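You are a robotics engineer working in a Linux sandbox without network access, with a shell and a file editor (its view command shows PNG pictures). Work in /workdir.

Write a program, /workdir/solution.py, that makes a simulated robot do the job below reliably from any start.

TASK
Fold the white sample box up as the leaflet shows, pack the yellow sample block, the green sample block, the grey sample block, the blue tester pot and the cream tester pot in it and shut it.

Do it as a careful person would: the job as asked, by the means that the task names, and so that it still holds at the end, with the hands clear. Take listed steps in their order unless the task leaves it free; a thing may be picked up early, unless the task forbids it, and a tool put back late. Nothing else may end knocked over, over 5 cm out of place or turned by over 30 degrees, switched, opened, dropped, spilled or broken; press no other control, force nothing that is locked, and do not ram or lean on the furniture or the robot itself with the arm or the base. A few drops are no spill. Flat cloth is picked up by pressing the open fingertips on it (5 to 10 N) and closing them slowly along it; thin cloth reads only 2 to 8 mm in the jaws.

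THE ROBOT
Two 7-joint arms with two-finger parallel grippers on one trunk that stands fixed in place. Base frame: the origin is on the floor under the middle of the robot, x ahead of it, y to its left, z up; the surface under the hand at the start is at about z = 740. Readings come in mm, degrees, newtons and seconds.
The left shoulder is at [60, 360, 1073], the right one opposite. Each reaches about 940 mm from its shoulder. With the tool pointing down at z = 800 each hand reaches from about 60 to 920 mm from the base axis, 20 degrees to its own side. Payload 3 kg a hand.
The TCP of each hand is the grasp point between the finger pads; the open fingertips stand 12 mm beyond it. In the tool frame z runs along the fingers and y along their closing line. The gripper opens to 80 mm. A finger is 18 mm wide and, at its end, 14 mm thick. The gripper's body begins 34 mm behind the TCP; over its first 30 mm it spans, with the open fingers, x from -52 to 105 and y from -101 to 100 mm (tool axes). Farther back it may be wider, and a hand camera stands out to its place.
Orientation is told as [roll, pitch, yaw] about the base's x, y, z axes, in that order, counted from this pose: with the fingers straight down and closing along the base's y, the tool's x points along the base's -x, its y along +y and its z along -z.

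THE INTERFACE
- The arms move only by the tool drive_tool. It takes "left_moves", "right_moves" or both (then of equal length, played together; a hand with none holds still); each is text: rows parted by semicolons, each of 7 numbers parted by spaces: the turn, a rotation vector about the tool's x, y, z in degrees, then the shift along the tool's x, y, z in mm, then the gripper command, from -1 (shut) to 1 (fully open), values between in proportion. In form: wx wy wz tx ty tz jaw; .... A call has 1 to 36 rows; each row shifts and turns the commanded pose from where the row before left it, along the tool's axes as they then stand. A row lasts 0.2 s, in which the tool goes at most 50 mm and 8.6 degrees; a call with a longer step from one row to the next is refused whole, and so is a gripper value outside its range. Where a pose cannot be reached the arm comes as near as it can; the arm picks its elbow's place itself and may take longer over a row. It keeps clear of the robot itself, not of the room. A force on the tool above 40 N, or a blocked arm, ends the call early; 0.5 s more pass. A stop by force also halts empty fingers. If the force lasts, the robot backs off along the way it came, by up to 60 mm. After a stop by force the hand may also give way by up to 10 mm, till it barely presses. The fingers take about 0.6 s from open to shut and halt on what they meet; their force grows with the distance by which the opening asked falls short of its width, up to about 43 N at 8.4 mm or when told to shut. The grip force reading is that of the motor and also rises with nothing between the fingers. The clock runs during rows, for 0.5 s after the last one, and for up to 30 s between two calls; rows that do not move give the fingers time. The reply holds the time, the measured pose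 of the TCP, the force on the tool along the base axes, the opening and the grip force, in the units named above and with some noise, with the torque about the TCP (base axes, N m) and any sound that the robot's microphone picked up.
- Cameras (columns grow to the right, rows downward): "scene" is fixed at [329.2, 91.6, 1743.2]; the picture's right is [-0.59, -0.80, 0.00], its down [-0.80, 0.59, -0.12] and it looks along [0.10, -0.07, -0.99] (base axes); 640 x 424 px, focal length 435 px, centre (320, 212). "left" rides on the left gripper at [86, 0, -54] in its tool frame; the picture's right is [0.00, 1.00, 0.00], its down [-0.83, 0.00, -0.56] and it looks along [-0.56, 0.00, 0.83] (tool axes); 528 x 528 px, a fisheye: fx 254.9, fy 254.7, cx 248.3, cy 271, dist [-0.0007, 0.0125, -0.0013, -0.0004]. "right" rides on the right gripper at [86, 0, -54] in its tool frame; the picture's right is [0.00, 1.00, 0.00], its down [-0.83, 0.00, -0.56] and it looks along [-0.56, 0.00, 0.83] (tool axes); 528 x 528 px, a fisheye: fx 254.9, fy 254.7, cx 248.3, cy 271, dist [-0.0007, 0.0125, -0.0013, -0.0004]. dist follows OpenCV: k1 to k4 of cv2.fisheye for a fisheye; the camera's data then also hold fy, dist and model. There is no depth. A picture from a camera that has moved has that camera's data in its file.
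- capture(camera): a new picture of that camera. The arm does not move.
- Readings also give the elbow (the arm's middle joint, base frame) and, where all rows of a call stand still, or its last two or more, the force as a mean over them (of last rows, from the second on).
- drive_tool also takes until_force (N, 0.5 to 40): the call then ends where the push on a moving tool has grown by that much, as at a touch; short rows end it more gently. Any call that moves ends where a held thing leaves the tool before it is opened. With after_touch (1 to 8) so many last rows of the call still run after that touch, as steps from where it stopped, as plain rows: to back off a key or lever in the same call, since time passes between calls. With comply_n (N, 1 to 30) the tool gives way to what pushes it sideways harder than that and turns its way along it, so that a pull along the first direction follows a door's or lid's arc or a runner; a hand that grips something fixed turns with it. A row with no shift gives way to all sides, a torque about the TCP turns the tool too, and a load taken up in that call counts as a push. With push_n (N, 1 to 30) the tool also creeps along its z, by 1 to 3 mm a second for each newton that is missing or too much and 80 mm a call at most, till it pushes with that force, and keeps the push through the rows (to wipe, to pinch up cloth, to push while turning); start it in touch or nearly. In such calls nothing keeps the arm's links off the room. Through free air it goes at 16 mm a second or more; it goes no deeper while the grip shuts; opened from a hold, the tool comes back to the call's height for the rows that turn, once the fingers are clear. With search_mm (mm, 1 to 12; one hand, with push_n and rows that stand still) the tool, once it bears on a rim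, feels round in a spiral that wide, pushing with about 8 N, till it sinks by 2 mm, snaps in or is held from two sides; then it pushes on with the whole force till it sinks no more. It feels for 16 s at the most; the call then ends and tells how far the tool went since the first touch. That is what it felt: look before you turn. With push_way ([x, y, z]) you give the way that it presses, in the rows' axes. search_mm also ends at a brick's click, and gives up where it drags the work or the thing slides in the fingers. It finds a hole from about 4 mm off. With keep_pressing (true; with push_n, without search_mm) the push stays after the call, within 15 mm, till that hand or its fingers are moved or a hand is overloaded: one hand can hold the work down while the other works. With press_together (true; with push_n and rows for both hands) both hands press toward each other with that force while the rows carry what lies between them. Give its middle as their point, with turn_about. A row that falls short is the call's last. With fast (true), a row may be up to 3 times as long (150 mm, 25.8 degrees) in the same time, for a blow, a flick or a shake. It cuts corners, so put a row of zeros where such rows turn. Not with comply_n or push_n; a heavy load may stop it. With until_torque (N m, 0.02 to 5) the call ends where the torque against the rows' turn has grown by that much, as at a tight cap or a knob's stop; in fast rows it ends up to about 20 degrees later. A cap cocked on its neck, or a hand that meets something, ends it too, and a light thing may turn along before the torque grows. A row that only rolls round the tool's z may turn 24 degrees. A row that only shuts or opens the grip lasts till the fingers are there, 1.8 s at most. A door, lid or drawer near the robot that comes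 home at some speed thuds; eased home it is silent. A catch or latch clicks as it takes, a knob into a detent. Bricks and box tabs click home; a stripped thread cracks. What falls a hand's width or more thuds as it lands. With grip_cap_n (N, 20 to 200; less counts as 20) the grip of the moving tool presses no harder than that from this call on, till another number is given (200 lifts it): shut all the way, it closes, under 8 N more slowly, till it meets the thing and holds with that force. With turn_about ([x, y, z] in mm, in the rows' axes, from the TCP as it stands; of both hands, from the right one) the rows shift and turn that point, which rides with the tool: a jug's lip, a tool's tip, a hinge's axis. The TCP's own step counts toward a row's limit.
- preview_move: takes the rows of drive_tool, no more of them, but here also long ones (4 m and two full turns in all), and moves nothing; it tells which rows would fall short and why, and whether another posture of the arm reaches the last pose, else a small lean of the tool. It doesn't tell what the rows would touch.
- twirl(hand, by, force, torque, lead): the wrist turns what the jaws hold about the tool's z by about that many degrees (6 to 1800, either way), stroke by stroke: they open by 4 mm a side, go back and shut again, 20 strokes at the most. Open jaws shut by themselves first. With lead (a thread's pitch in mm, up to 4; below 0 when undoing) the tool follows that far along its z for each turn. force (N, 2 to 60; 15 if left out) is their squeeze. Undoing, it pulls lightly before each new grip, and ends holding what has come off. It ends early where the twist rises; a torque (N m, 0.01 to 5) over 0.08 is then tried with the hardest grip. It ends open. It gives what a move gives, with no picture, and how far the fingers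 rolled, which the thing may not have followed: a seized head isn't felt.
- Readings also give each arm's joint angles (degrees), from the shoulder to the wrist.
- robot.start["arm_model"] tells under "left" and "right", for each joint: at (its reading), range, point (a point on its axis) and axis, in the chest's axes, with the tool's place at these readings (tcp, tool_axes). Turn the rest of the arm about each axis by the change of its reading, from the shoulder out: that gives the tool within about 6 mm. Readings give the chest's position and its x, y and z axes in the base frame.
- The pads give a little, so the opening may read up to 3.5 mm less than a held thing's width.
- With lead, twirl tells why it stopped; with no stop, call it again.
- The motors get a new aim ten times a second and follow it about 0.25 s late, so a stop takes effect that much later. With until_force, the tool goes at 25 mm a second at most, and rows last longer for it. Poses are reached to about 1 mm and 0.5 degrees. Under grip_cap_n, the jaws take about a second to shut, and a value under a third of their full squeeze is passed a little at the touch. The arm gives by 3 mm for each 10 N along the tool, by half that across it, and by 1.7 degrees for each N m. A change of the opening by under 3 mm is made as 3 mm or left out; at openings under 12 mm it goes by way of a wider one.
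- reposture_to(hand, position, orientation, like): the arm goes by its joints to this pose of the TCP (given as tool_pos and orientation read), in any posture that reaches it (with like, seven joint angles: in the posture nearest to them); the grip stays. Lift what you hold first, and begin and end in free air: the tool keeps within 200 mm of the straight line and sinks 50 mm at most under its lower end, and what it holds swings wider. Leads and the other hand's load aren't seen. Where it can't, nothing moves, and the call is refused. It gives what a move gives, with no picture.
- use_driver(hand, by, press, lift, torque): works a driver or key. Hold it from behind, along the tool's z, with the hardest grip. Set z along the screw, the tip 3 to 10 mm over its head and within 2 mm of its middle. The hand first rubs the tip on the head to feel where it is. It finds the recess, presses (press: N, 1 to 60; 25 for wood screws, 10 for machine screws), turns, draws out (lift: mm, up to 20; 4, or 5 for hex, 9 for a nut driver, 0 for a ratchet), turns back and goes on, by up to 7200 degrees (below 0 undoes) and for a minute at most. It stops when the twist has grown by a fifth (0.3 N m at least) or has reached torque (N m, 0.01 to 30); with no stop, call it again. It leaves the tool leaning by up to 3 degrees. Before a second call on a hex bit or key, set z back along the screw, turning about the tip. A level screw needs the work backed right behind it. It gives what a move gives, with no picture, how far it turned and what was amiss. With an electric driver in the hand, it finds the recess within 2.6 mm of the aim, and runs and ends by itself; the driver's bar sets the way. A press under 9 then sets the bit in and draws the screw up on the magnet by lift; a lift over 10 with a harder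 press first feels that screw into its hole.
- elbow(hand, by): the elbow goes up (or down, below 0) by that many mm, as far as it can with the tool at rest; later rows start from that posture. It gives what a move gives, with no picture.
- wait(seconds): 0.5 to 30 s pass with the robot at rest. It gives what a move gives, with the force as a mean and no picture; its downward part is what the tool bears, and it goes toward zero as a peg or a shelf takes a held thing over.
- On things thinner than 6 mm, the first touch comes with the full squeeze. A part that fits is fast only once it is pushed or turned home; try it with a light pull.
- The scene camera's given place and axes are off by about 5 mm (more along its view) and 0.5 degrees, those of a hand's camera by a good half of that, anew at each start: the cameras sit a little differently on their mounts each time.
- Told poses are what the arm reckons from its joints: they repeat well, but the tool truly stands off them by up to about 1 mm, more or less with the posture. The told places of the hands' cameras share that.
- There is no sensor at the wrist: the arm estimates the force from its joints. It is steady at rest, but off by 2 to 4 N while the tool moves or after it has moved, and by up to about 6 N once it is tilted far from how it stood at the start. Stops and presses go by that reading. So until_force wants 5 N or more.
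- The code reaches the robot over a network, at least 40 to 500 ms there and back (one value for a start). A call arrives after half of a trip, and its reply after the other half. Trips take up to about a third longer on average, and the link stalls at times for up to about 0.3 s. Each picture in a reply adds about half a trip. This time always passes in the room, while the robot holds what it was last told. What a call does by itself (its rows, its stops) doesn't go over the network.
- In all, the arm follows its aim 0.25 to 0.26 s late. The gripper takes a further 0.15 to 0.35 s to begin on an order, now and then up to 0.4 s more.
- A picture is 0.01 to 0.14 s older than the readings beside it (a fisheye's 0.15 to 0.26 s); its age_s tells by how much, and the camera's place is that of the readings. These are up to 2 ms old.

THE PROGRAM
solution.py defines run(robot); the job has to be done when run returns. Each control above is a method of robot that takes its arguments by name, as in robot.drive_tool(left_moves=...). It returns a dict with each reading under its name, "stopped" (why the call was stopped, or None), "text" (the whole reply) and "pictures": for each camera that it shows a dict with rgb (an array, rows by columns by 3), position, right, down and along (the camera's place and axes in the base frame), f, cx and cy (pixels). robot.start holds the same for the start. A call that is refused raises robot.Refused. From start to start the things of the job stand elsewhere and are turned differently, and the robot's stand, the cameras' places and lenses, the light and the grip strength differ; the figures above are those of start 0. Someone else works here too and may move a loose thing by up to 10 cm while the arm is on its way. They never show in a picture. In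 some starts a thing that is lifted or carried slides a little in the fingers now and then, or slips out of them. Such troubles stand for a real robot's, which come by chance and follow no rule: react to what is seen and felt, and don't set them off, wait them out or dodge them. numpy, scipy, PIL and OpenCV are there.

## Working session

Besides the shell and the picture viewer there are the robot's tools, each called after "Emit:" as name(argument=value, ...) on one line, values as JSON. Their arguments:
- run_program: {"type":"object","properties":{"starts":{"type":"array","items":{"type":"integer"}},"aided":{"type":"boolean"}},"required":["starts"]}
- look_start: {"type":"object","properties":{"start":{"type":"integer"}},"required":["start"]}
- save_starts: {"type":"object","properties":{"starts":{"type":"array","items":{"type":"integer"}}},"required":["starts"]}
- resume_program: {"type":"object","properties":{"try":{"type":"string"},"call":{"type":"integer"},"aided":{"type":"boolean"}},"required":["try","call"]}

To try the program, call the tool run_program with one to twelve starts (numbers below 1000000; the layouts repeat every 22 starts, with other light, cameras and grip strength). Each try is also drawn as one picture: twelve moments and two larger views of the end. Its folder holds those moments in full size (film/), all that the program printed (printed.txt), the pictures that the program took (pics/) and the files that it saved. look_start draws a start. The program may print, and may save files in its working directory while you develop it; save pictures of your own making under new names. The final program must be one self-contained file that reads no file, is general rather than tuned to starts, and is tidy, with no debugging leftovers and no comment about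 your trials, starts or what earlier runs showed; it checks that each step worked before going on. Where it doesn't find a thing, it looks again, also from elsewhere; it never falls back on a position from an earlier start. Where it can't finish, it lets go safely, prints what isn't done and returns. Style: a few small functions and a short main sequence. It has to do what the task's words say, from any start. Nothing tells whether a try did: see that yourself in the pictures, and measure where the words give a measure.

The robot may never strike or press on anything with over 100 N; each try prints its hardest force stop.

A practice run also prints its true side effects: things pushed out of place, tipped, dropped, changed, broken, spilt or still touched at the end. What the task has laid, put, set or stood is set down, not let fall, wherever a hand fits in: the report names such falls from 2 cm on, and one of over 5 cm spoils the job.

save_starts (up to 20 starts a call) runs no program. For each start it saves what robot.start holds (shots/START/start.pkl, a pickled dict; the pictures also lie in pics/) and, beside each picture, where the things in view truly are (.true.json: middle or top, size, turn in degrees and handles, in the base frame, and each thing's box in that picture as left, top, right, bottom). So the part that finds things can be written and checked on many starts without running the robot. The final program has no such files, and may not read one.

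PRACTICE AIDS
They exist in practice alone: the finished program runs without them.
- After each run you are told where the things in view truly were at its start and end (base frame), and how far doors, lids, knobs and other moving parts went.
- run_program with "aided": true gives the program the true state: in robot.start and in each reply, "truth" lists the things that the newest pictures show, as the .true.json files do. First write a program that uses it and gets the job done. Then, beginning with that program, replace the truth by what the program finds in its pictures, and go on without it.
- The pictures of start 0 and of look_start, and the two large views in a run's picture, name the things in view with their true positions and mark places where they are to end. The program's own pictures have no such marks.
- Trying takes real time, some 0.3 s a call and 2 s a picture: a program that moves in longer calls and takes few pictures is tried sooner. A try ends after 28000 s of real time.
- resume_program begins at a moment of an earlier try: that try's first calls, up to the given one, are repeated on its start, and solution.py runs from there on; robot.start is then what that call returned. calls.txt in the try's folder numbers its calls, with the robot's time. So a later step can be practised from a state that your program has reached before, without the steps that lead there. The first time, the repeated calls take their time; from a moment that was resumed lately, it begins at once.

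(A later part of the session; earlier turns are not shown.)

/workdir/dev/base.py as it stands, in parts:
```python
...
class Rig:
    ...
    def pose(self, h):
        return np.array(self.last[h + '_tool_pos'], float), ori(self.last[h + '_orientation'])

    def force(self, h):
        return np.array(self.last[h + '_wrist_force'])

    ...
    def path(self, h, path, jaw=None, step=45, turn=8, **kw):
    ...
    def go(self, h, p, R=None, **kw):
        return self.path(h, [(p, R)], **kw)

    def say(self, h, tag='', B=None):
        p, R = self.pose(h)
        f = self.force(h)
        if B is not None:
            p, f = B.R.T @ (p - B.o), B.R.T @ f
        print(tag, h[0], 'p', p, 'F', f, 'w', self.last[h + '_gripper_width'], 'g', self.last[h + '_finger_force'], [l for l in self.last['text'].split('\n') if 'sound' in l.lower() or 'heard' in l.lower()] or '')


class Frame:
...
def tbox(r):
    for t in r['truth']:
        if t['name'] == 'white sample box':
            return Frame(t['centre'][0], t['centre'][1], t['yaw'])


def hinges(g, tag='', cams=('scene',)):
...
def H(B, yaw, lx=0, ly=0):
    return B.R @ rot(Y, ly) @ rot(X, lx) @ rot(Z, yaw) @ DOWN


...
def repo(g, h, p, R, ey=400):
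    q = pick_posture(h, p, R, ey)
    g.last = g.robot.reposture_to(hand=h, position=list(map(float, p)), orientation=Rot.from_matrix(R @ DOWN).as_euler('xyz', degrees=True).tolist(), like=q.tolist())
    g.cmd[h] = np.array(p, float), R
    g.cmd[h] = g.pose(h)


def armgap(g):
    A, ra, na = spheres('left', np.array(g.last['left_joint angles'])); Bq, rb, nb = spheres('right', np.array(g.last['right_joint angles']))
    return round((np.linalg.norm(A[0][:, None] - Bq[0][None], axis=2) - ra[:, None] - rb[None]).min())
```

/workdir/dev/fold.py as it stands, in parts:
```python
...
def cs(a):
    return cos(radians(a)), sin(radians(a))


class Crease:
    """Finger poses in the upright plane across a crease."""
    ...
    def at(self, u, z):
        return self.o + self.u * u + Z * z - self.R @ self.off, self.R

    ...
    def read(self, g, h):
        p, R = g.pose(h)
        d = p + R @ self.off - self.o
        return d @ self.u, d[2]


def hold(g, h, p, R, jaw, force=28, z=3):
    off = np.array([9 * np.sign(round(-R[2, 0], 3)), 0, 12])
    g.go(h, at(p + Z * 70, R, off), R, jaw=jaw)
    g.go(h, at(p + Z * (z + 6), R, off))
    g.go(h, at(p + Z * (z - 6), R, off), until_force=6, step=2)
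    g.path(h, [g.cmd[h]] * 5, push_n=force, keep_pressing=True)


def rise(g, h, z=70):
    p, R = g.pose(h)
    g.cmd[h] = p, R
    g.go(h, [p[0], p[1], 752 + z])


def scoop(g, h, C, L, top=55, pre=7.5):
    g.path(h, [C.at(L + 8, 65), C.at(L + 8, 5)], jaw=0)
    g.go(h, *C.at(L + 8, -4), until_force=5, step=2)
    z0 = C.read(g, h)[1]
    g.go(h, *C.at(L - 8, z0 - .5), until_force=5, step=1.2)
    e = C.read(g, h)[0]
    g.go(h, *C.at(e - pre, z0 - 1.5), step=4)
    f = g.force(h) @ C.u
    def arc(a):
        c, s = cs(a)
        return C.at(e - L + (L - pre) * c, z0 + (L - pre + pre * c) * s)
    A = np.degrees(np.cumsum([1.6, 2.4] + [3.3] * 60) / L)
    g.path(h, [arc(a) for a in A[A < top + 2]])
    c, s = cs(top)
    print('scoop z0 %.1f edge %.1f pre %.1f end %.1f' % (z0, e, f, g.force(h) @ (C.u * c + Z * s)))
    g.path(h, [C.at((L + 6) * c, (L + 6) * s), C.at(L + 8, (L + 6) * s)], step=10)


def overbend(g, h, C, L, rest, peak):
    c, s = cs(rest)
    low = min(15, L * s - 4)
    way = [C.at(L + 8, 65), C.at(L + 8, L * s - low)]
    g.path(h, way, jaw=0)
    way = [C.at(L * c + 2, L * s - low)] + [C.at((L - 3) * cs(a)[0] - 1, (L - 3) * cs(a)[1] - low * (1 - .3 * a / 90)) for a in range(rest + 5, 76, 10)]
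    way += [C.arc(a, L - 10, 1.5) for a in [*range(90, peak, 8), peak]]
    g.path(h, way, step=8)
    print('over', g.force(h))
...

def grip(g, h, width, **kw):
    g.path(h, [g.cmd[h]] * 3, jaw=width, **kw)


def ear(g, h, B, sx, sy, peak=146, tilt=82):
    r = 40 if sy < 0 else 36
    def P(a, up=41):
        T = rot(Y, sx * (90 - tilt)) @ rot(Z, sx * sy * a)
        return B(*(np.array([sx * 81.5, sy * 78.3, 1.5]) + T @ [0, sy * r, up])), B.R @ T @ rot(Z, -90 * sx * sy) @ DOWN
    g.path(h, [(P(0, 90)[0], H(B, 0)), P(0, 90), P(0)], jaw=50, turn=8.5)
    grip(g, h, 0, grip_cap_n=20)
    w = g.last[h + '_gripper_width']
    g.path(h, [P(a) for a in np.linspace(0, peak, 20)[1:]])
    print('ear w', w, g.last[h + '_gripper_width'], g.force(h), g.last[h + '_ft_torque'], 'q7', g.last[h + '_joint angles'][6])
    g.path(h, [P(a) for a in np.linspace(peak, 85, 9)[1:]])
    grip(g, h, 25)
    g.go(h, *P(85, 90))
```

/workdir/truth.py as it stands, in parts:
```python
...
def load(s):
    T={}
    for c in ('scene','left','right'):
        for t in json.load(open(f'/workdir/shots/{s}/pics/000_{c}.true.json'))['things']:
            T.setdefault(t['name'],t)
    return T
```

```bash
cd /workdir
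python3 - <<'E'
s=open('/workdir/dev/fold.py').read()
i=s.index('def hold('); j=s.index('def grip(')
s=s[:i]+'''def hold(g, h, p, R, jaw, force=28, z=3):
    off = np.array([9 * np.sign(round(-R[2, 0], 3)), 0, 12])
    g.go(h, at(p + Z * 70, R, off), R, jaw=jaw)
    g.go(h, at(p + Z * (z + 6), R, off))
    g.go(h, at(p + Z * (z - 6), R, off), until_force=6, step=2)
    g.path(h, [g.cmd[h]] * 5, push_n=force, keep_pressing=True)


def rise(g, h, z=70):
    p, R = g.pose(h)
    g.cmd[h] = p, R
    g.go(h, [p[0], p[1], 752 + z + 8])
    g.cmd[h] = g.pose(h)


def scoop(g, h, C, L, top=45, give=5.5):
    g.path(h, [C.at(L + 8, 65), C.at(L + 8, 5)], jaw=0)
    g.go(h, *C.at(L + 8, -4), until_force=5, step=2)
    z0 = C.read(g, h)[1]
    aim = L - give - 1
    for _ in range(4):
        g.go(h, *C.at(aim, z0 - 1.5), step=4)
        e = C.read(g, h)[0]
        if e - aim > give - .5:
            break
        aim -= 1.3 * (give - e + aim)
    pre = e - aim + 2
    e += 2
    f = g.force(h) @ C.u
    def arc(a):
        c, s = cs(a)
        return C.at(e - L + (L - pre) * c, z0 + (L - pre + pre * c) * s)
    A = np.degrees(np.cumsum([1.6, 2.4] + [3.3] * 60) / L)
    g.path(h, [arc(a) for a in A[A < top + 2]])
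    c, s = cs(top)
    print('scoop z0 %.1f edge %.1f pre %.1f f %.1f end %.1f' % (z0, e, pre, f, g.force(h) @ (C.u * c + Z * s)))
    g.path(h, [C.at((L + 6) * c, (L + 6) * s), C.at(L + 8, (L + 6) * s)], step=10)


def lift(C, L, low, end=80):
    way = [C.at(L + 8, 2)]
    for a in range(10, end + 1, 7):
        c, s = cs(a)
        way.append(C.at((L - 4) * c, max(2, (L - 3) * s - low - 5 * a / 90)))
    return way


def overbend(g, h, C, L, peak, dwell):
    way = lift(C, L, 6)
    g.go(h, *way[0], jaw=0)
    way += [C.arc(a, L - 9, 1.5) for a in [*range(90, peak, 8), peak]]
    g.path(h, way, step=8)
    print('over', g.force(h))
    g.robot.wait(seconds=dwell)
    g.path(h, [C.arc(a, L - 9, 1.5) for a in range(peak, 70, -20)] + [C.at(15, L + 15)], step=15)


'''+s[j:]
s=s.replace("    g.path(h, [P(a) for a in np.linspace(peak, 85, 9)[1:]])","    g.robot.wait(seconds=10)\n    g.path(h, [P(a) for a in np.linspace(peak, 85, 9)[1:]])")
open('/workdir/dev/fold.py','w').write(s)
E
cat > dev/t12.py <<'E'
ALL = ('left', 'right', 'scene')
def run(robot):
    g = Rig(robot)
    B = tbox(robot.start)
    F, K = 'right', 'left'
    RF, RK = H(B, 90, 15), H(B, -90, -5)
    repo(g, K, B(0, 120, 200), RK, 450)
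    repo(g, F, B(100, -100, 200), RF, 450)
    for s in (1, -1):
        hold(g, K, B(-34 * s, 57, 0), RK, 64)
        g.go(F, B(s * 130, -70, 80))
        C = Crease(B, s * 81.5, -28, (s, 0), RF)
        scoop(g, F, C, 47)
        overbend(g, F, C, 47, 153, 28)
        g.go(F, B(s * 100, -90, 90))
        rise(g, K)
        hinges(g, 'side gap %d' % armgap(g), ('left', 'scene'))
    hold(g, K, B(0, 255, 0), H(B, -90, -10), 80)
    for sy in (-1, 1):
        for sx in (1, -1):
            ear(g, F, B, sx, sy)
    g.go(F, B(0, -200, 150), H(B, 90))
    rise(g, K)
    hinges(g, 'end', ALL)
E
cat dev/base.py dev/ik.py dev/fold.py dev/t12.py > solution.py
```

```text
(no output)
```

Emit:
run_program(starts=[4], aided=true)

```text
start 4: the program ran to its end; ended at 258 s after 78 calls; force stops 0; side effects: none; picture: runs/023_start4/film.png
truly, at the start (base frame, mm): white sample box middle [427.0, 6.0, 742.0], turned -2.0 degrees; yellow sample block middle [610.0, 242.0, 749.0], turned 153.0 degrees; white sample box inside top [427.0, 8.0, 743.0], turned -2.0 degrees; green sample block middle [634.0, 125.0, 749.0], turned -52.0 degrees; grey sample block middle [612.0, -97.0, 749.0], turned 76.0 degrees; blue tester pot middle [544.0, -192.0, 749.0], turned -110.0 degrees; cream tester pot middle [615.0, -207.0, 749.0], turned 18.0 degrees; white sample box right lid wing middle [531.0, 210.0, 741.0], turned to 0.0 degrees (shut 90.0, open 0.0); white sample box lid middle [435.0, 211.0, 741.0], turned to 0.1 degrees (shut 90.0, open 0.0); white sample box right back ear middle [536.0, 106.0, 742.0], turned to -0.0 degrees (shut 90.0, open 0.0); white sample box lid flap middle [440.0, 306.0, 741.0], turned to -0.0 degrees (shut 90.0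, open 0.0); white sample box back wall middle [431.0, 111.0, 742.0], turned to -0.1 degrees (shut 90.0, open 0.0); white sample box left lid wing middle [341.0, 218.0, 741.0], turned to 0.0 degrees (shut 90.0, open 0.0); white sample box left back ear middle [326.0, 115.0, 742.0], turned to -0.0 degrees (shut 90.0, open 0.0); white sample box right side middle [532.0, 1.0, 742.0], turned to -0.0 degrees (shut 90.0, open 0.0); white sample box right front ear middle [527.0, -106.0, 742.0], turned to 0.0 degrees (shut 90.0, open 0.0)
truly, at the end (base frame, mm): white sample box middle [427.0, 2.0, 742.0], turned -3.0 degrees; yellow sample block middle [610.0, 242.0, 749.0], turned 153.0 degrees; white sample box inside top [427.0, 4.0, 743.0], turned -3.0 degrees; green sample block middle [634.0, 125.0, 749.0], turned -52.0 degrees; grey sample block middle [612.0, -97.0, 749.0], turned 76.0 degrees; blue tester pot middle [544.0, -192.0, 749.0], turned -110.0 degrees; cream tester pot middle [615.0, -207.0, 749.0], turned 18.0 degrees; white sample box lid middle [439.0, 207.0, 741.0], turned to 0.0 degrees (shut 90.0, open 0.0); white sample box lid flap middle [445.0, 303.0, 742.0], turned to 0.1 degrees (shut 90.0, open 0.0); white sample box left lid wing middle [344.0, 216.0, 742.0], turned to 0.1 degrees (shut 90.0, open 0.0); white sample box right lid wing middle [534.0, 205.0, 742.0], turned to 0.1 degrees (shut 90.0, open 0.0); white sample box inner wall middle [418.0, -156.0, 742.0], turned to -0.0 degrees (shut 90.0, open 0.0); white sample box wall top middle [420.0, -130.0, 742.0], turned to -0.0 degrees (shut 90.0, open 0.0); white sample box back wall middle [433.0, 107.0, 742.0], turned to -0.0 degrees (shut 90.0, open 0.0); white sample box front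 wall middle [421.0, -103.0, 742.0], turned to 0.1 degrees (shut 90.0, open 0.0); white sample box right front ear middle [478.0, -82.0, 768.0], turned to 84.7 degrees (shut 90.0, open 0.0)
truly, parts that move: white sample box right lid wing turns from 90 (shut) to 0 (open) degrees: 0 at the start, 0 to 0.1 on the way, 0.1 at the end; white sample box lid turns from 90 (shut) to 0 (open) degrees: 0.1 at the start, 0 to 0.8 on the way, 0 at the end; white sample box right back ear turns from 90 (shut) to 0 (open) degrees: -0 at the start, -21.3 to 144.3 on the way, 85.3 at the end; white sample box lid flap turns from 90 (shut) to 0 (open) degrees: -0 at the start, -0 to 0.1 on the way, 0.1 at the end; white sample box back wall turns from 90 (shut) to 0 (open) degrees: -0.1 at the start, -0.4 to 1.9 on the way, -0 at the end; white sample box left lid wing turns from 90 (shut) to 0 (open) degrees: 0 at the start, 0 to 0.1 on the way, 0.1 at the end; white sample box left back ear turns from 90 (shut) to 0 (open) degrees: -0 at the start, -14 to 145.3 on the way, 83.3 at the end; white sample box right side turns from 90 (shut) to 0 (open) degrees: -0 at the start, -0 to 143.6 on the way, 83 at the end
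scoop z0 0.5 edge 46.5 pre 7.5 f 12.0 end 7.0
over [ 4.8 -1.8 11.8]
side gap 134 BOX ([426.0, 4.0, 742.0], -3.0, 0) rfe=-9 rs=86 rbe=-9
scoop z0 0.1 edge 44.2 pre 7.4 f 12.0 end 8.1
over [-4.1 -3.4 14.1]
side gap 136 BOX ([431.0, 3.0, 742.0], -3.0, 0) rs=77 rbe=-9 ls=84
ear w 2.7 2.4 [ -0.5 -16.9   5.3] [0.27, -0.17, -0.14] q7 99.3
ear w 2.4 2.7 [ 4.1 -7.9  1.7] [0.32, 0.26, -0.01] q7 3.2
ear w 2.7 2.7 [ -0.4 -11.2   3.4] [-0.01, -0.01, -0.27] q7 -23.4
ear w 2.7 2.7 [ 4.7 -6.6  8.4] [0.29, 0.17, -0.23] q7 88.5
end BOX ([427.0, 2.0, 742.0], -3.0, 0) rfe=85
```

```bash
cd /workdir; python3 - <<'E'
import pickle
s=pickle.load(open('shots/4/start.pkl','rb'))
for h in ('left','right'):
    m=s['arm_model'][h]
    J=m['joints'] if isinstance(m,dict) and 'joints' in m else m
    print(h,[ (j['range']) for j in J] if isinstance(J,list) else list(m))
E
cat >> dev/fold.py <<'E'


def front(g, F, K, B, x=45):
    R = H(B, 180)
    C = Crease(B, x, -81.5, (0, -1), R)
    g.go(F, *C.at(115, 80), jaw=0)
    scoop(g, F, C, 101, top=45, give=5)
    hinges(g, 'scooped', ALL)
    way = lift(C, 101, 10, 87)
    g.go(F, *way[0])
    g.path(F, way, step=12)
    hinges(g, 'up %s gap %d' % (g.force(F), armgap(g)), ALL)
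    def edge(a, r=33):
        c, s = cs(a)
        c2, s2 = cs(2 * a)
        return -81.5 + 6.6 * s + r * s2 - 1.5 * c2, 48.8 + 6.6 * c + r * c2 + 1.5 * s2
    g.path(F, [(B(x, edge(a)[0] - 14, edge(a)[1] + 12), R) for a in range(0, 40, 5)], step=8)
    hinges(g, 'over %s' % g.force(F), ALL)
    y, z = edge(35)
    for w in (16, 32, 50):
        g.path(F, [(B(x, y - 14 - w / 2, z + 12), R)] * 3, jaw=w)
    hinges(g, 'open %s' % g.force(F), ALL)
    for a, w in ((42, 50), (48, 52), (54, 51), (60, 41), (66, 35), (72, 29), (78, 22), (84, 15), (88, 8)):
        y, z = edge(a)
        g.path(F, [(B(x, y - w / 2, z + 12), R)] * 3, jaw=w)
        hinges(g, 'a %d %s w %.1f' % (a, g.force(F), g.last[F + '_gripper_width']), (F,))
    g.path(F, [(B(x, -78.2, 29), R)] * 3, jaw=0, grip_cap_n=200); g.say(F, 'squeeze', B)
    hinges(g, 'shut', ALL)
    grip(g, F, 60)
    g.go(F, B(x, -100, 150))
    hinges(g, 'free', ALL)
E
cat > dev/t15.py <<'E'
ALL = ('left', 'right', 'scene')
def run(robot):
    g = Rig(robot)
    B = Frame(427, 2.3, -3)
    F, K = 'right', 'left'
    g.go(K, B(-12, 80, 120), H(B, 0))
    hold(g, K, B(-12, 80, 0), H(B, 0), 80)
    front(g, F, K, B)
E
cat dev/base.py dev/ik.py dev/fold.py dev/t15.py > solution.py
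```

```text
left ['at', 'range', 'point', 'axis', 'slides', 'tcp', 'tool_axes']
right ['at', 'range', 'point', 'axis', 'slides', 'tcp', 'tool_axes']
```

Emit:
resume_program(try="023_start4", call=78, aided=true)

```text
start 4: the program ran to its end; ended at 321 s after 56 calls; force stops 0; side effects: sample box is still touched; sample box back is still touched; sample box lid is still touched; picture: runs/024_start4/film.png
truly, at the start (base frame, mm): white sample box middle [427.0, 6.0, 742.0], turned -2.0 degrees; yellow sample block middle [610.0, 242.0, 749.0], turned 153.0 degrees; white sample box inside top [427.0, 8.0, 743.0], turned -2.0 degrees; green sample block middle [634.0, 125.0, 749.0], turned -52.0 degrees; grey sample block middle [612.0, -97.0, 749.0], turned 76.0 degrees; blue tester pot middle [544.0, -192.0, 749.0], turned -110.0 degrees; cream tester pot middle [615.0, -207.0, 749.0], turned 18.0 degrees; white sample box right lid wing middle [531.0, 210.0, 741.0], turned to 0.0 degrees (shut 90.0, open 0.0); white sample box lid middle [435.0, 211.0, 741.0], turned to 0.1 degrees (shut 90.0, open 0.0); white sample box right back ear middle [536.0, 106.0, 742.0], turned to -0.0 degrees (shut 90.0, open 0.0); white sample box lid flap middle [440.0, 306.0, 741.0], turned to -0.0 degrees (shut 90.0, open 0.0); white sample box back wall middle [431.0, 111.0, 742.0], turned to -0.1 degrees (shut 90.0, open 0.0); white sample box left lid wing middle [341.0, 218.0, 741.0], turned to 0.0 degrees (shut 90.0, open 0.0); white sample box left back ear middle [326.0, 115.0, 742.0], turned to -0.0 degrees (shut 90.0, open 0.0); white sample box right side middle [532.0, 1.0, 742.0], turned to -0.0 degrees (shut 90.0, open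 0.0); white sample box right front ear middle [527.0, -106.0, 742.0], turned to 0.0 degrees (shut 90.0, open 0.0)
truly, at the end (base frame, mm): white sample box middle [428.0, 2.0, 741.0], turned -3.0 degrees; yellow sample block middle [610.0, 242.0, 749.0], turned 153.0 degrees; white sample box inside top [428.0, 4.0, 743.0], turned -3.0 degrees; green sample block middle [634.0, 125.0, 749.0], turned -52.0 degrees; grey sample block middle [612.0, -97.0, 749.0], turned 76.0 degrees; blue tester pot middle [544.0, -192.0, 749.0], turned -110.0 degrees; cream tester pot middle [615.0, -207.0, 749.0], turned 18.0 degrees; white sample box back wall middle [434.0, 107.0, 741.0], turned to -0.0 degrees (shut 90.0, open 0.0); white sample box left back ear middle [375.0, 87.0, 767.0], turned to 83.3 degrees (shut 90.0, open 0.0); white sample box right back ear middle [489.0, 79.0, 767.0], turned to 85.2 degrees (shut 90.0, open 0.0); white sample box inner wall middle [423.0, -87.0, 797.0], turned to 39.5 degrees (shut 90.0, open 0.0); white sample box left side middle [345.0, 7.0, 765.0], turned to 84.6 degrees (shut 90.0, open 0.0); white sample box wall top middle [422.0, -107.0, 782.0], turned to 55.9 degrees (shut 90.0, open 0.0); white sample box right front ear middle [478.0, -81.0, 767.0], turned to 86.5 degrees (shut 90.0, open 0.0); white sample box lid middle [439.0, 207.0, 742.0], turned to 0.0 degrees (shut 90.0, open 0.0); white sample box right side middle [511.0, -2.0, 765.0], turned to 86.2 degrees (shut 90.0, open 0.0)
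truly, parts that move: white sample box right lid wing turns from 90 (shut) to 0 (open) degrees: 0 at the start, 0 to 0.1 on the way, 0.1 at the end; white sample box lid turns from 90 (shut) to 0 (open) degrees: 0.1 at the start, 0 to 0.8 on the way, 0 at the end; white sample box right back ear turns from 90 (shut) to 0 (open) degrees: -0 at the start, -21.3 to 144.3 on the way, 85.2 at the end; white sample box lid flap turns from 90 (shut) to 0 (open) degrees: -0 at the start, -0 to 0.1 on the way, 0.1 at the end; white sample box back wall turns from 90 (shut) to 0 (open) degrees: -0.1 at the start, -0.4 to 1.9 on the way, -0 at the end; white sample box left lid wing turns from 90 (shut) to 0 (open) degrees: 0 at the start, 0 to 0.1 on the way, 0.1 at the end; white sample box left back ear turns from 90 (shut) to 0 (open) degrees: -0 at the start, -14 to 145.3 on the way, 83.3 at the end; white sample box right side turns from 90 (shut) to 0 (open) degrees: -0 at the start, -0 to 143.6 on the way, 86.2 at the end
scoop z0 0.5 edge 103.1 pre 8.1 f 18.6 end 0.1
scooped BOX ([428.0, 2.0, 741.0], -3.0, 0) lbe=83 rbe=85 iw=-1 ls=79 wt=4 rs=83 rfe=85
up [ 2.1 -4.3  2.4] gap 66 BOX ([428.0, 2.0, 741.0], -3.0, 0) lbe=83 iw=14 wt=53 rfe=85 rbe=85 fw=54 ls=79 lfe=86
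over [ 0.4 -2.9  5.1] BOX ([428.0, 2.0, 741.0], -3.0, 0) lbe=83 iw=12 rfe=87 wt=70 rbe=85 fw=77 rs=83 ls=81
open [ 2.6 -0.2  2.8] BOX ([428.0, 2.0, 741.0], -3.0, 0) lbe=83 rfe=88 iw=9 wt=73 fw=77 rbe=85 ls=81 rs=83
a 42 [ 1.6 -6.6  2.3] w 49.8 BOX ([428.0, 2.0, 741.0], -3.0, 0) rfe=105 lbe=83 wt=70 iw=10 fw=92 rbe=85 rs=85 ls=84
a 48 [-1.3 -3.3  8. ] w 52.2 BOX ([428.0, 2.0, 741.0], -3.0, 0) rfe=105 lbe=83 wt=68 iw=20 fw=91 rbe=85 rs=85 lfe=108
a 54 [-3.2 -6.4 14.5] w 51.9 BOX ([428.0, 2.0, 741.0], -3.0, 0) rfe=104 lbe=83 wt=65 iw=30 fw=91 rbe=85 rs=86 lfe=108
a 60 [ 1.1 -0.4  3.7] w 42.0 BOX ([428.0, 2.0, 741.0], -3.0, 0) rfe=90 lbe=83 wt=83 iw=31 fw=88 rbe=85 rs=88 lfe=91 ls=88
a 66 [ 1.3 -0.7  5. ] w 35.1 BOX ([428.0, 2.0, 741.0], -3.0, 0) rfe=91 lbe=83 wt=95 iw=30 fw=89 rbe=85 rs=90 lfe=91 ls=90
  >> stopped in row 3 (right hand): the held thing left the tool; the commanded pose is now the measured one
a 72 [ 3.1 -0.5  2.1] w 27.6 BOX ([428.0, 2.0, 741.0], -3.0, 0) rfe=90 lbe=83 wt=98 iw=42 fw=90 rbe=85 rs=90 lfe=91 ls=90
a 78 [ 1.5 -4.4  7.7] w 22.2 BOX ([428.0, 2.0, 741.0], -3.0, 0) rfe=90 lbe=83 iw=55 wt=98 fw=90 rbe=85 rs=90 lfe=90 ls=90
a 84 [-0.9 -1.7  9.5] w 20.7 BOX ([428.0, 2.0, 741.0], -3.0, 0) rfe=90 lbe=83 iw=60 fw=90 wt=96 rbe=85 rs=90 lfe=90 ls=90
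a 88 [ 0.1 -0.4 11.3] w 20.4 BOX ([428.0, 2.0, 741.0], -3.0, 0) rfe=90 lbe=83 iw=61 fw=90 wt=96 rbe=85 rs=90 lfe=90 ls=90
squeeze r p [ 45.8 -74.5  33.2] F [1.6 4.1 8.5] w 18.3 g 30.8 
shut BOX ([428.0, 2.0, 741.0], -3.0, 0) lbe=83 iw=71 fw=89 wt=90 rbe=85 rs=89 ls=89 rfe=90
free BOX ([428.0, 2.0, 741.0], -3.0, 0) lbe=83 rbe=85 iw=40 ls=85 wt=56 rfe=86 rs=86
```

```bash
cd /workdir
cut -c1-60 runs/024_start4/calls.txt | sed 's/ s drive_tool//' | tail -24 | tr '\n' ';'; python3 - <<'E'
import pickle
s=pickle.load(open('/workdir/shots/4/start.pkl','rb'))
for h in ('left','right'): print(s['arm_model'][h]['range'])
E
cat > dev/t16.py <<'E'
ALL = ('left', 'right', 'scene')
def run(robot):
    g = Rig(robot)
    B = Frame(427, 2.3, -3)
    F, K = 'right', 'left'
    R = H(B, 180); x = 45
    g.say(F, 'start', B)
    def do(tag, y, z, w, lx=0):
        g.path(F, [(B(x, y, z + 12), H(B, 180, lx))] * 4, jaw=w, grip_cap_n=200); g.say(F, tag, B); hinges(g, '   ', (F,))
        return g.last[F + '_gripper_width'] < 12
    if do('v1', -75, 28, 0) or do('v1b', -78, 32, 0): return
    do('o', -68, 24, 30); do('o', -68, 12, 30)
    if do('v2', -75, 14, 0) or do('v2b', -78, 19, 0) or do('v3', -79, 19, 0, 8): return
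E
cat dev/base.py dev/ik.py dev/fold.py dev/t16.py > solution.py
```

```text
111 301.1 s capture;112 302.6;113 302.8 s capture;114 304.2;115 304.5 s capture;116 305.9;117 306.1 s capture;118 308.2;119 308.4 s capture;120 309.9;121 310.1 s capture;122 311.6;123 311.8 s capture;124 313.2;125 313.5 s capture;126 314.9;127 315.1 s capture;128 315.5 s capture;129 315.8 s capture;130 318.5;131 319.9;132 320.1 s capture;133 320.4 s capture;134 320.8 s capture;[[-164.0, 164.0], [-99.0, 99.0], [-164.0, 164.0], [6.0, 174.0], [-164.0, 164.0], [-33.0, 179.0], [-209.0, 119.0]]
[[-164.0, 164.0], [-99.0, 99.0], [-164.0, 164.0], [6.0, 174.0], [-164.0, 164.0], [-33.0, 179.0], [-209.0, 119.0]]
```

Emit:
resume_program(try="024_start4", call=119, aided=true)

```text
start 4: the program ran to its end; ended at 319 s after 10 calls; force stops 1, the hardest at 40 N; side effects: sample box front is still touched; sample box inner is still touched; sample box back is still touched; sample box lid is still touched; picture: runs/025_start4/film.png
truly, at the start (base frame, mm): white sample box middle [427.0, 6.0, 742.0], turned -2.0 degrees; yellow sample block middle [610.0, 242.0, 749.0], turned 153.0 degrees; white sample box inside top [427.0, 8.0, 743.0], turned -2.0 degrees; green sample block middle [634.0, 125.0, 749.0], turned -52.0 degrees; grey sample block middle [612.0, -97.0, 749.0], turned 76.0 degrees; blue tester pot middle [544.0, -192.0, 749.0], turned -110.0 degrees; cream tester pot middle [615.0, -207.0, 749.0], turned 18.0 degrees; white sample box right lid wing middle [531.0, 210.0, 741.0], turned to 0.0 degrees (shut 90.0, open 0.0); white sample box lid middle [435.0, 211.0, 741.0], turned to 0.1 degrees (shut 90.0, open 0.0); white sample box right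 back ear middle [536.0, 106.0, 742.0], turned to -0.0 degrees (shut 90.0, open 0.0); white sample box lid flap middle [440.0, 306.0, 741.0], turned to -0.0 degrees (shut 90.0, open 0.0); white sample box back wall middle [431.0, 111.0, 742.0], turned to -0.1 degrees (shut 90.0, open 0.0); white sample box left lid wing middle [341.0, 218.0, 741.0], turned to 0.0 degrees (shut 90.0, open 0.0); white sample box left back ear middle [326.0, 115.0, 742.0], turned to -0.0 degrees (shut 90.0, open 0.0); white sample box right side middle [532.0, 1.0, 742.0], turned to -0.0 degrees (shut 90.0, open 0.0); white sample box right front ear middle [527.0, -106.0, 742.0], turned to 0.0 degrees (shut 90.0, open 0.0)
truly, at the end (base frame, mm): white sample box middle [428.0, 3.0, 742.0], turned -3.0 degrees; yellow sample block middle [610.0, 242.0, 749.0], turned 153.0 degrees; white sample box inside top [428.0, 4.0, 743.0], turned -3.0 degrees; green sample block middle [634.0, 125.0, 749.0], turned -52.0 degrees; grey sample block middle [612.0, -97.0, 749.0], turned 76.0 degrees; blue tester pot middle [544.0, -192.0, 749.0], turned -110.0 degrees; cream tester pot middle [615.0, -207.0, 749.0], turned 18.0 degrees; white sample box right front ear middle [477.0, -78.0, 766.0], turned to 89.6 degrees (shut 90.0, open 0.0); white sample box back wall middle [434.0, 108.0, 742.0], turned to -0.0 degrees (shut 90.0, open 0.0); white sample box left back ear middle [377.0, 87.0, 766.0], turned to 83.3 degrees (shut 90.0, open 0.0); white sample box inner wall middle [424.0, -72.0, 768.0], turned to 109.4 degrees (shut 90.0, open 0.0); white sample box front wall middle [424.0, -79.0, 765.0], turned to 89.9 degrees (shut 90.0, open 0.0); white sample box wall top middle [424.0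, -75.0, 790.0], turned to 70.7 degrees (shut 90.0, open 0.0); white sample box right back ear middle [489.0, 80.0, 766.0], turned to 85.2 degrees (shut 90.0, open 0.0); white sample box right side middle [510.0, -2.0, 765.0], turned to 88.4 degrees (shut 90.0, open 0.0); white sample box left front ear middle [371.0, -73.0, 766.0], turned to 89.6 degrees (shut 90.0, open 0.0)
truly, parts that move: white sample box right lid wing turns from 90 (shut) to 0 (open) degrees: 0 at the start, 0 to 0.1 on the way, 0.1 at the end; white sample box lid turns from 90 (shut) to 0 (open) degrees: 0.1 at the start, 0 to 0.1 on the way, 0 at the end; white sample box right back ear turns from 90 (shut) to 0 (open) degrees: -0 at the start, -0 to 85.3 on the way, 85.2 at the end; white sample box lid flap turns from 90 (shut) to 0 (open) degrees: -0 at the start, -0 to 0.1 on the way, 0.1 at the end; white sample box back wall turns from 90 (shut) to 0 (open) degrees: -0.1 at the start, -0.1 to 1.3 on the way, -0 at the end; white sample box left lid wing turns from 90 (shut) to 0 (open) degrees: 0 at the start, 0 to 0.1 on the way, 0.1 at the end; white sample box left back ear turns from 90 (shut) to 0 (open) degrees: -0 at the start, -0 to 83.3 on the way, 83.3 at the end; white sample box right side turns from 90 (shut) to 0 (open) degrees: -0 at the start, -0 to 90.1 on the way, 88.4 at the end
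start r p [ 45.5 -69.5  39.1] F [ 2.8 -0.4  2.1] w 27.6 g 4.7 
v1 r p [ 45.2 -74.8  39.9] F [3.2 0.1 0.6] w 16.8 g 34.7 
    BOX ([428.0, 2.0, 742.0], -3.0, 0) rfe=90 lbe=83 wt=94 iw=64 fw=90 rbe=85 rs=90 lfe=90
v1b r p [ 44.8 -76.   43.3] F [ 0.7  2.9 -2.5] w 16.2 g 32.3 
    BOX ([428.0, 2.0, 743.0], -3.0, 1) rfe=90 bw=1 lbe=83 wt=93 iw=67 fw=89 rbe=85 rs=90 lfe=90
o r p [ 45.  -68.4  36.5] F [ 1.2 -4.9  3.6] w 30.6 g 2.7 
    BOX ([428.0, 2.0, 741.0], -3.0, 0) rfe=91 lbe=83 iw=54 wt=85 fw=90 rbe=85 rs=89 lfe=91
o r p [ 45.2 -68.7  25.2] F [ 1.7 -5.6  8. ] w 30.6 g 2.8 
    BOX ([428.0, 2.0, 741.0], -3.0, 0) rfe=90 lbe=83 iw=58 fw=90 wt=91 rbe=85 rs=89 lfe=91
  >> stopped in row 4 (left hand): the force on the tool passed its limit at 40 N (the readings are from after the stop); the commanded pose is now the measured one
v2 r p [ 45.1 -78.2  26.9] F [ 0.1 -1.9  0.9] w 9.3 g 38.3 
    BOX ([428.0, 3.0, 742.0], -3.0, 0) rfe=90 lbe=83 iw=109 fw=90 wt=71 rbe=85 rs=88 lfe=90
```

```bash
cd /workdir; tail -2 runs/025_start4/calls.txt; cat > dev/t16.py <<'E'
ALL = ('left', 'right', 'scene')
def run(robot):
    g = Rig(robot)
    B = Frame(427.5, 2.6, -3)
    F, K = 'right', 'left'
    R = H(B, 180); x = 45
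    def do(tag, y, z, w, lx=0):
        g.path(F, [(B(x, y, z + 12), H(B, 180, lx))] * 4, jaw=w, grip_cap_n=200); g.say(F, tag, B); hinges(g, '   ', (F,))
    do('loose', -78.2, 15, 16)
    do('shut', -78.2, 15, 0)
    do('down', -78.2, 8, 0)
    do('loose', -78.2, 15, 16)
    do('open', -78.2, 15, 40)
    print(g.last['text'][-300:])
E
cat dev/base.py dev/ik.py dev/fold.py dev/t16.py > solution.py
```

```text
128 318.7 s drive_tool
129 318.9 s capture
```

Emit:
resume_program(try="025_start4", call=129, aided=true)

```text
start 4: the program ran to its end; ended at 329 s after 10 calls; force stops 1, the hardest at 40 N; side effects: sample box is still touched; sample box back is still touched; sample box lid is still touched; picture: runs/026_start4/film.png
truly, at the start (base frame, mm): white sample box middle [427.0, 6.0, 742.0], turned -2.0 degrees; yellow sample block middle [610.0, 242.0, 749.0], turned 153.0 degrees; white sample box inside top [427.0, 8.0, 743.0], turned -2.0 degrees; green sample block middle [634.0, 125.0, 749.0], turned -52.0 degrees; grey sample block middle [612.0, -97.0, 749.0], turned 76.0 degrees; blue tester pot middle [544.0, -192.0, 749.0], turned -110.0 degrees; cream tester pot middle [615.0, -207.0, 749.0], turned 18.0 degrees; white sample box right lid wing middle [531.0, 210.0, 741.0], turned to 0.0 degrees (shut 90.0, open 0.0); white sample box lid middle [435.0, 211.0, 741.0], turned to 0.1 degrees (shut 90.0, open 0.0); white sample box right back ear middle [536.0, 106.0, 742.0], turned to -0.0 degrees (shut 90.0, open 0.0); white sample box lid flap middle [440.0, 306.0, 741.0], turned to -0.0 degrees (shut 90.0, open 0.0); white sample box back wall middle [431.0, 111.0, 742.0], turned to -0.1 degrees (shut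 90.0, open 0.0); white sample box left lid wing middle [341.0, 218.0, 741.0], turned to 0.0 degrees (shut 90.0, open 0.0); white sample box left back ear middle [326.0, 115.0, 742.0], turned to -0.0 degrees (shut 90.0, open 0.0); white sample box right side middle [532.0, 1.0, 742.0], turned to -0.0 degrees (shut 90.0, open 0.0); white sample box right front ear middle [527.0, -106.0, 742.0], turned to 0.0 degrees (shut 90.0, open 0.0)
truly, at the end (base frame, mm): white sample box middle [429.0, 3.0, 742.0], turned -3.0 degrees; yellow sample block middle [610.0, 242.0, 749.0], turned 153.0 degrees; white sample box inside top [429.0, 5.0, 743.0], turned -3.0 degrees; green sample block middle [634.0, 125.0, 749.0], turned -52.0 degrees; grey sample block middle [612.0, -97.0, 749.0], turned 76.0 degrees; blue tester pot middle [544.0, -192.0, 749.0], turned -110.0 degrees; cream tester pot middle [615.0, -207.0, 749.0], turned 18.0 degrees; white sample box right front ear middle [477.0, -78.0, 766.0], turned to 89.6 degrees (shut 90.0, open 0.0); white sample box back wall middle [434.0, 108.0, 742.0], turned to -0.0 degrees (shut 90.0, open 0.0); white sample box left back ear middle [377.0, 87.0, 766.0], turned to 83.3 degrees (shut 90.0, open 0.0); white sample box front wall middle [424.0, -79.0, 765.0], turned to 89.6 degrees (shut 90.0, open 0.0); white sample box inner wall middle [424.0, -72.0, 767.0], turned to 103.7 degrees (shut 90.0, open 0.0); white sample box wall top middle [424.0, -76.0, 789.0], turned to 75.2 degrees (shut 90.0, open 0.0); white sample box right back ear middle [489.0, 80.0, 766.0], turned to 85.2 degrees (shut 90.0, open 0.0); white sample box right side middle [511.0, -2.0, 765.0], turned to 88.5 degrees (shut 90.0, open 0.0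); white sample box left side middle [347.0, 7.0, 765.0], turned to 88.5 degrees (shut 90.0, open 0.0)
truly, parts that move: white sample box right lid wing turns from 90 (shut) to 0 (open) degrees: 0 at the start, 0 to 0 on the way, 0 at the end; white sample box lid turns from 90 (shut) to 0 (open) degrees: 0.1 at the start, 0 to 0.1 on the way, 0 at the end; white sample box right back ear turns from 90 (shut) to 0 (open) degrees: -0 at the start, -0 to 85.2 on the way, 85.2 at the end; white sample box lid flap turns from 90 (shut) to 0 (open) degrees: -0 at the start, -0 to -0 on the way, -0 at the end; white sample box back wall turns from 90 (shut) to 0 (open) degrees: -0.1 at the start, -0.1 to 1.3 on the way, -0 at the end; white sample box left lid wing turns from 90 (shut) to 0 (open) degrees: 0 at the start, 0 to 0 on the way, 0 at the end; white sample box left back ear turns from 90 (shut) to 0 (open) degrees: -0 at the start, -0 to 83.3 on the way, 83.3 at the end; white sample box right side turns from 90 (shut) to 0 (open) degrees: -0 at the start, -0 to 90.1 on the way, 88.5 at the end
loose r p [ 44.9 -78.7  26.7] F [ 1.1 -1.6  1.9] w 16.2 g 0.1 
    BOX ([428.0, 3.0, 742.0], -3.0, 0) rfe=90 lbe=83 fw=90 iw=109 wt=70 rbe=85 rs=88 ls=88
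shut r p [ 44.9 -78.7  26.6] F [ 1.3 -1.4  2.4] w 9.3 g 37.8 
    BOX ([428.0, 3.0, 742.0], -3.0, 0) rfe=90 lbe=83 iw=107 fw=90 wt=73 rbe=85 rs=88 ls=88
down r p [ 45.  -78.5  26.5] F [-3.1 -4.9 20. ] w 9.3 g 37.5 
    BOX ([429.0, 3.0, 742.0], -3.0, 0) rfe=90 lbe=83 iw=107 fw=90 wt=73 rbe=85 rs=88 ls=88
loose r p [ 45.1 -78.4  26.5] F [ 0.8 -1.2  2.4] w 16.2 g 0.1 
    BOX ([429.0, 3.0, 742.0], -3.0, 0) rfe=90 lbe=83 fw=90 iw=104 wt=75 rbe=85 rs=88 ls=88
open r p [ 45.1 -78.4  26.5] F [ 0.8 -1.2  2.3] w 40.2 g 0.0 
    BOX ([429.0, 3.0, 742.0], -3.0, 0) rfe=90 lbe=83 iw=104 fw=90 wt=75 rbe=85 rs=88 ls=88
_joint angles: [53.7, 28.5, -15.5, 135.0, 24.0, 18.8, -159.7]
right_elbow: [208.3, -195.0, 1312.9]
right joints allow a turn about the tool's z of: [70.0, -110.0]
chest position: [-0.0, -0.0, 1073.1]
chest axes: [[1.0, 0.0, 0.0], [0.0, 1.0, 0.0], [0.0, 0.0, 1.0]]
stops so far: 1, the hardest at 40 N
```

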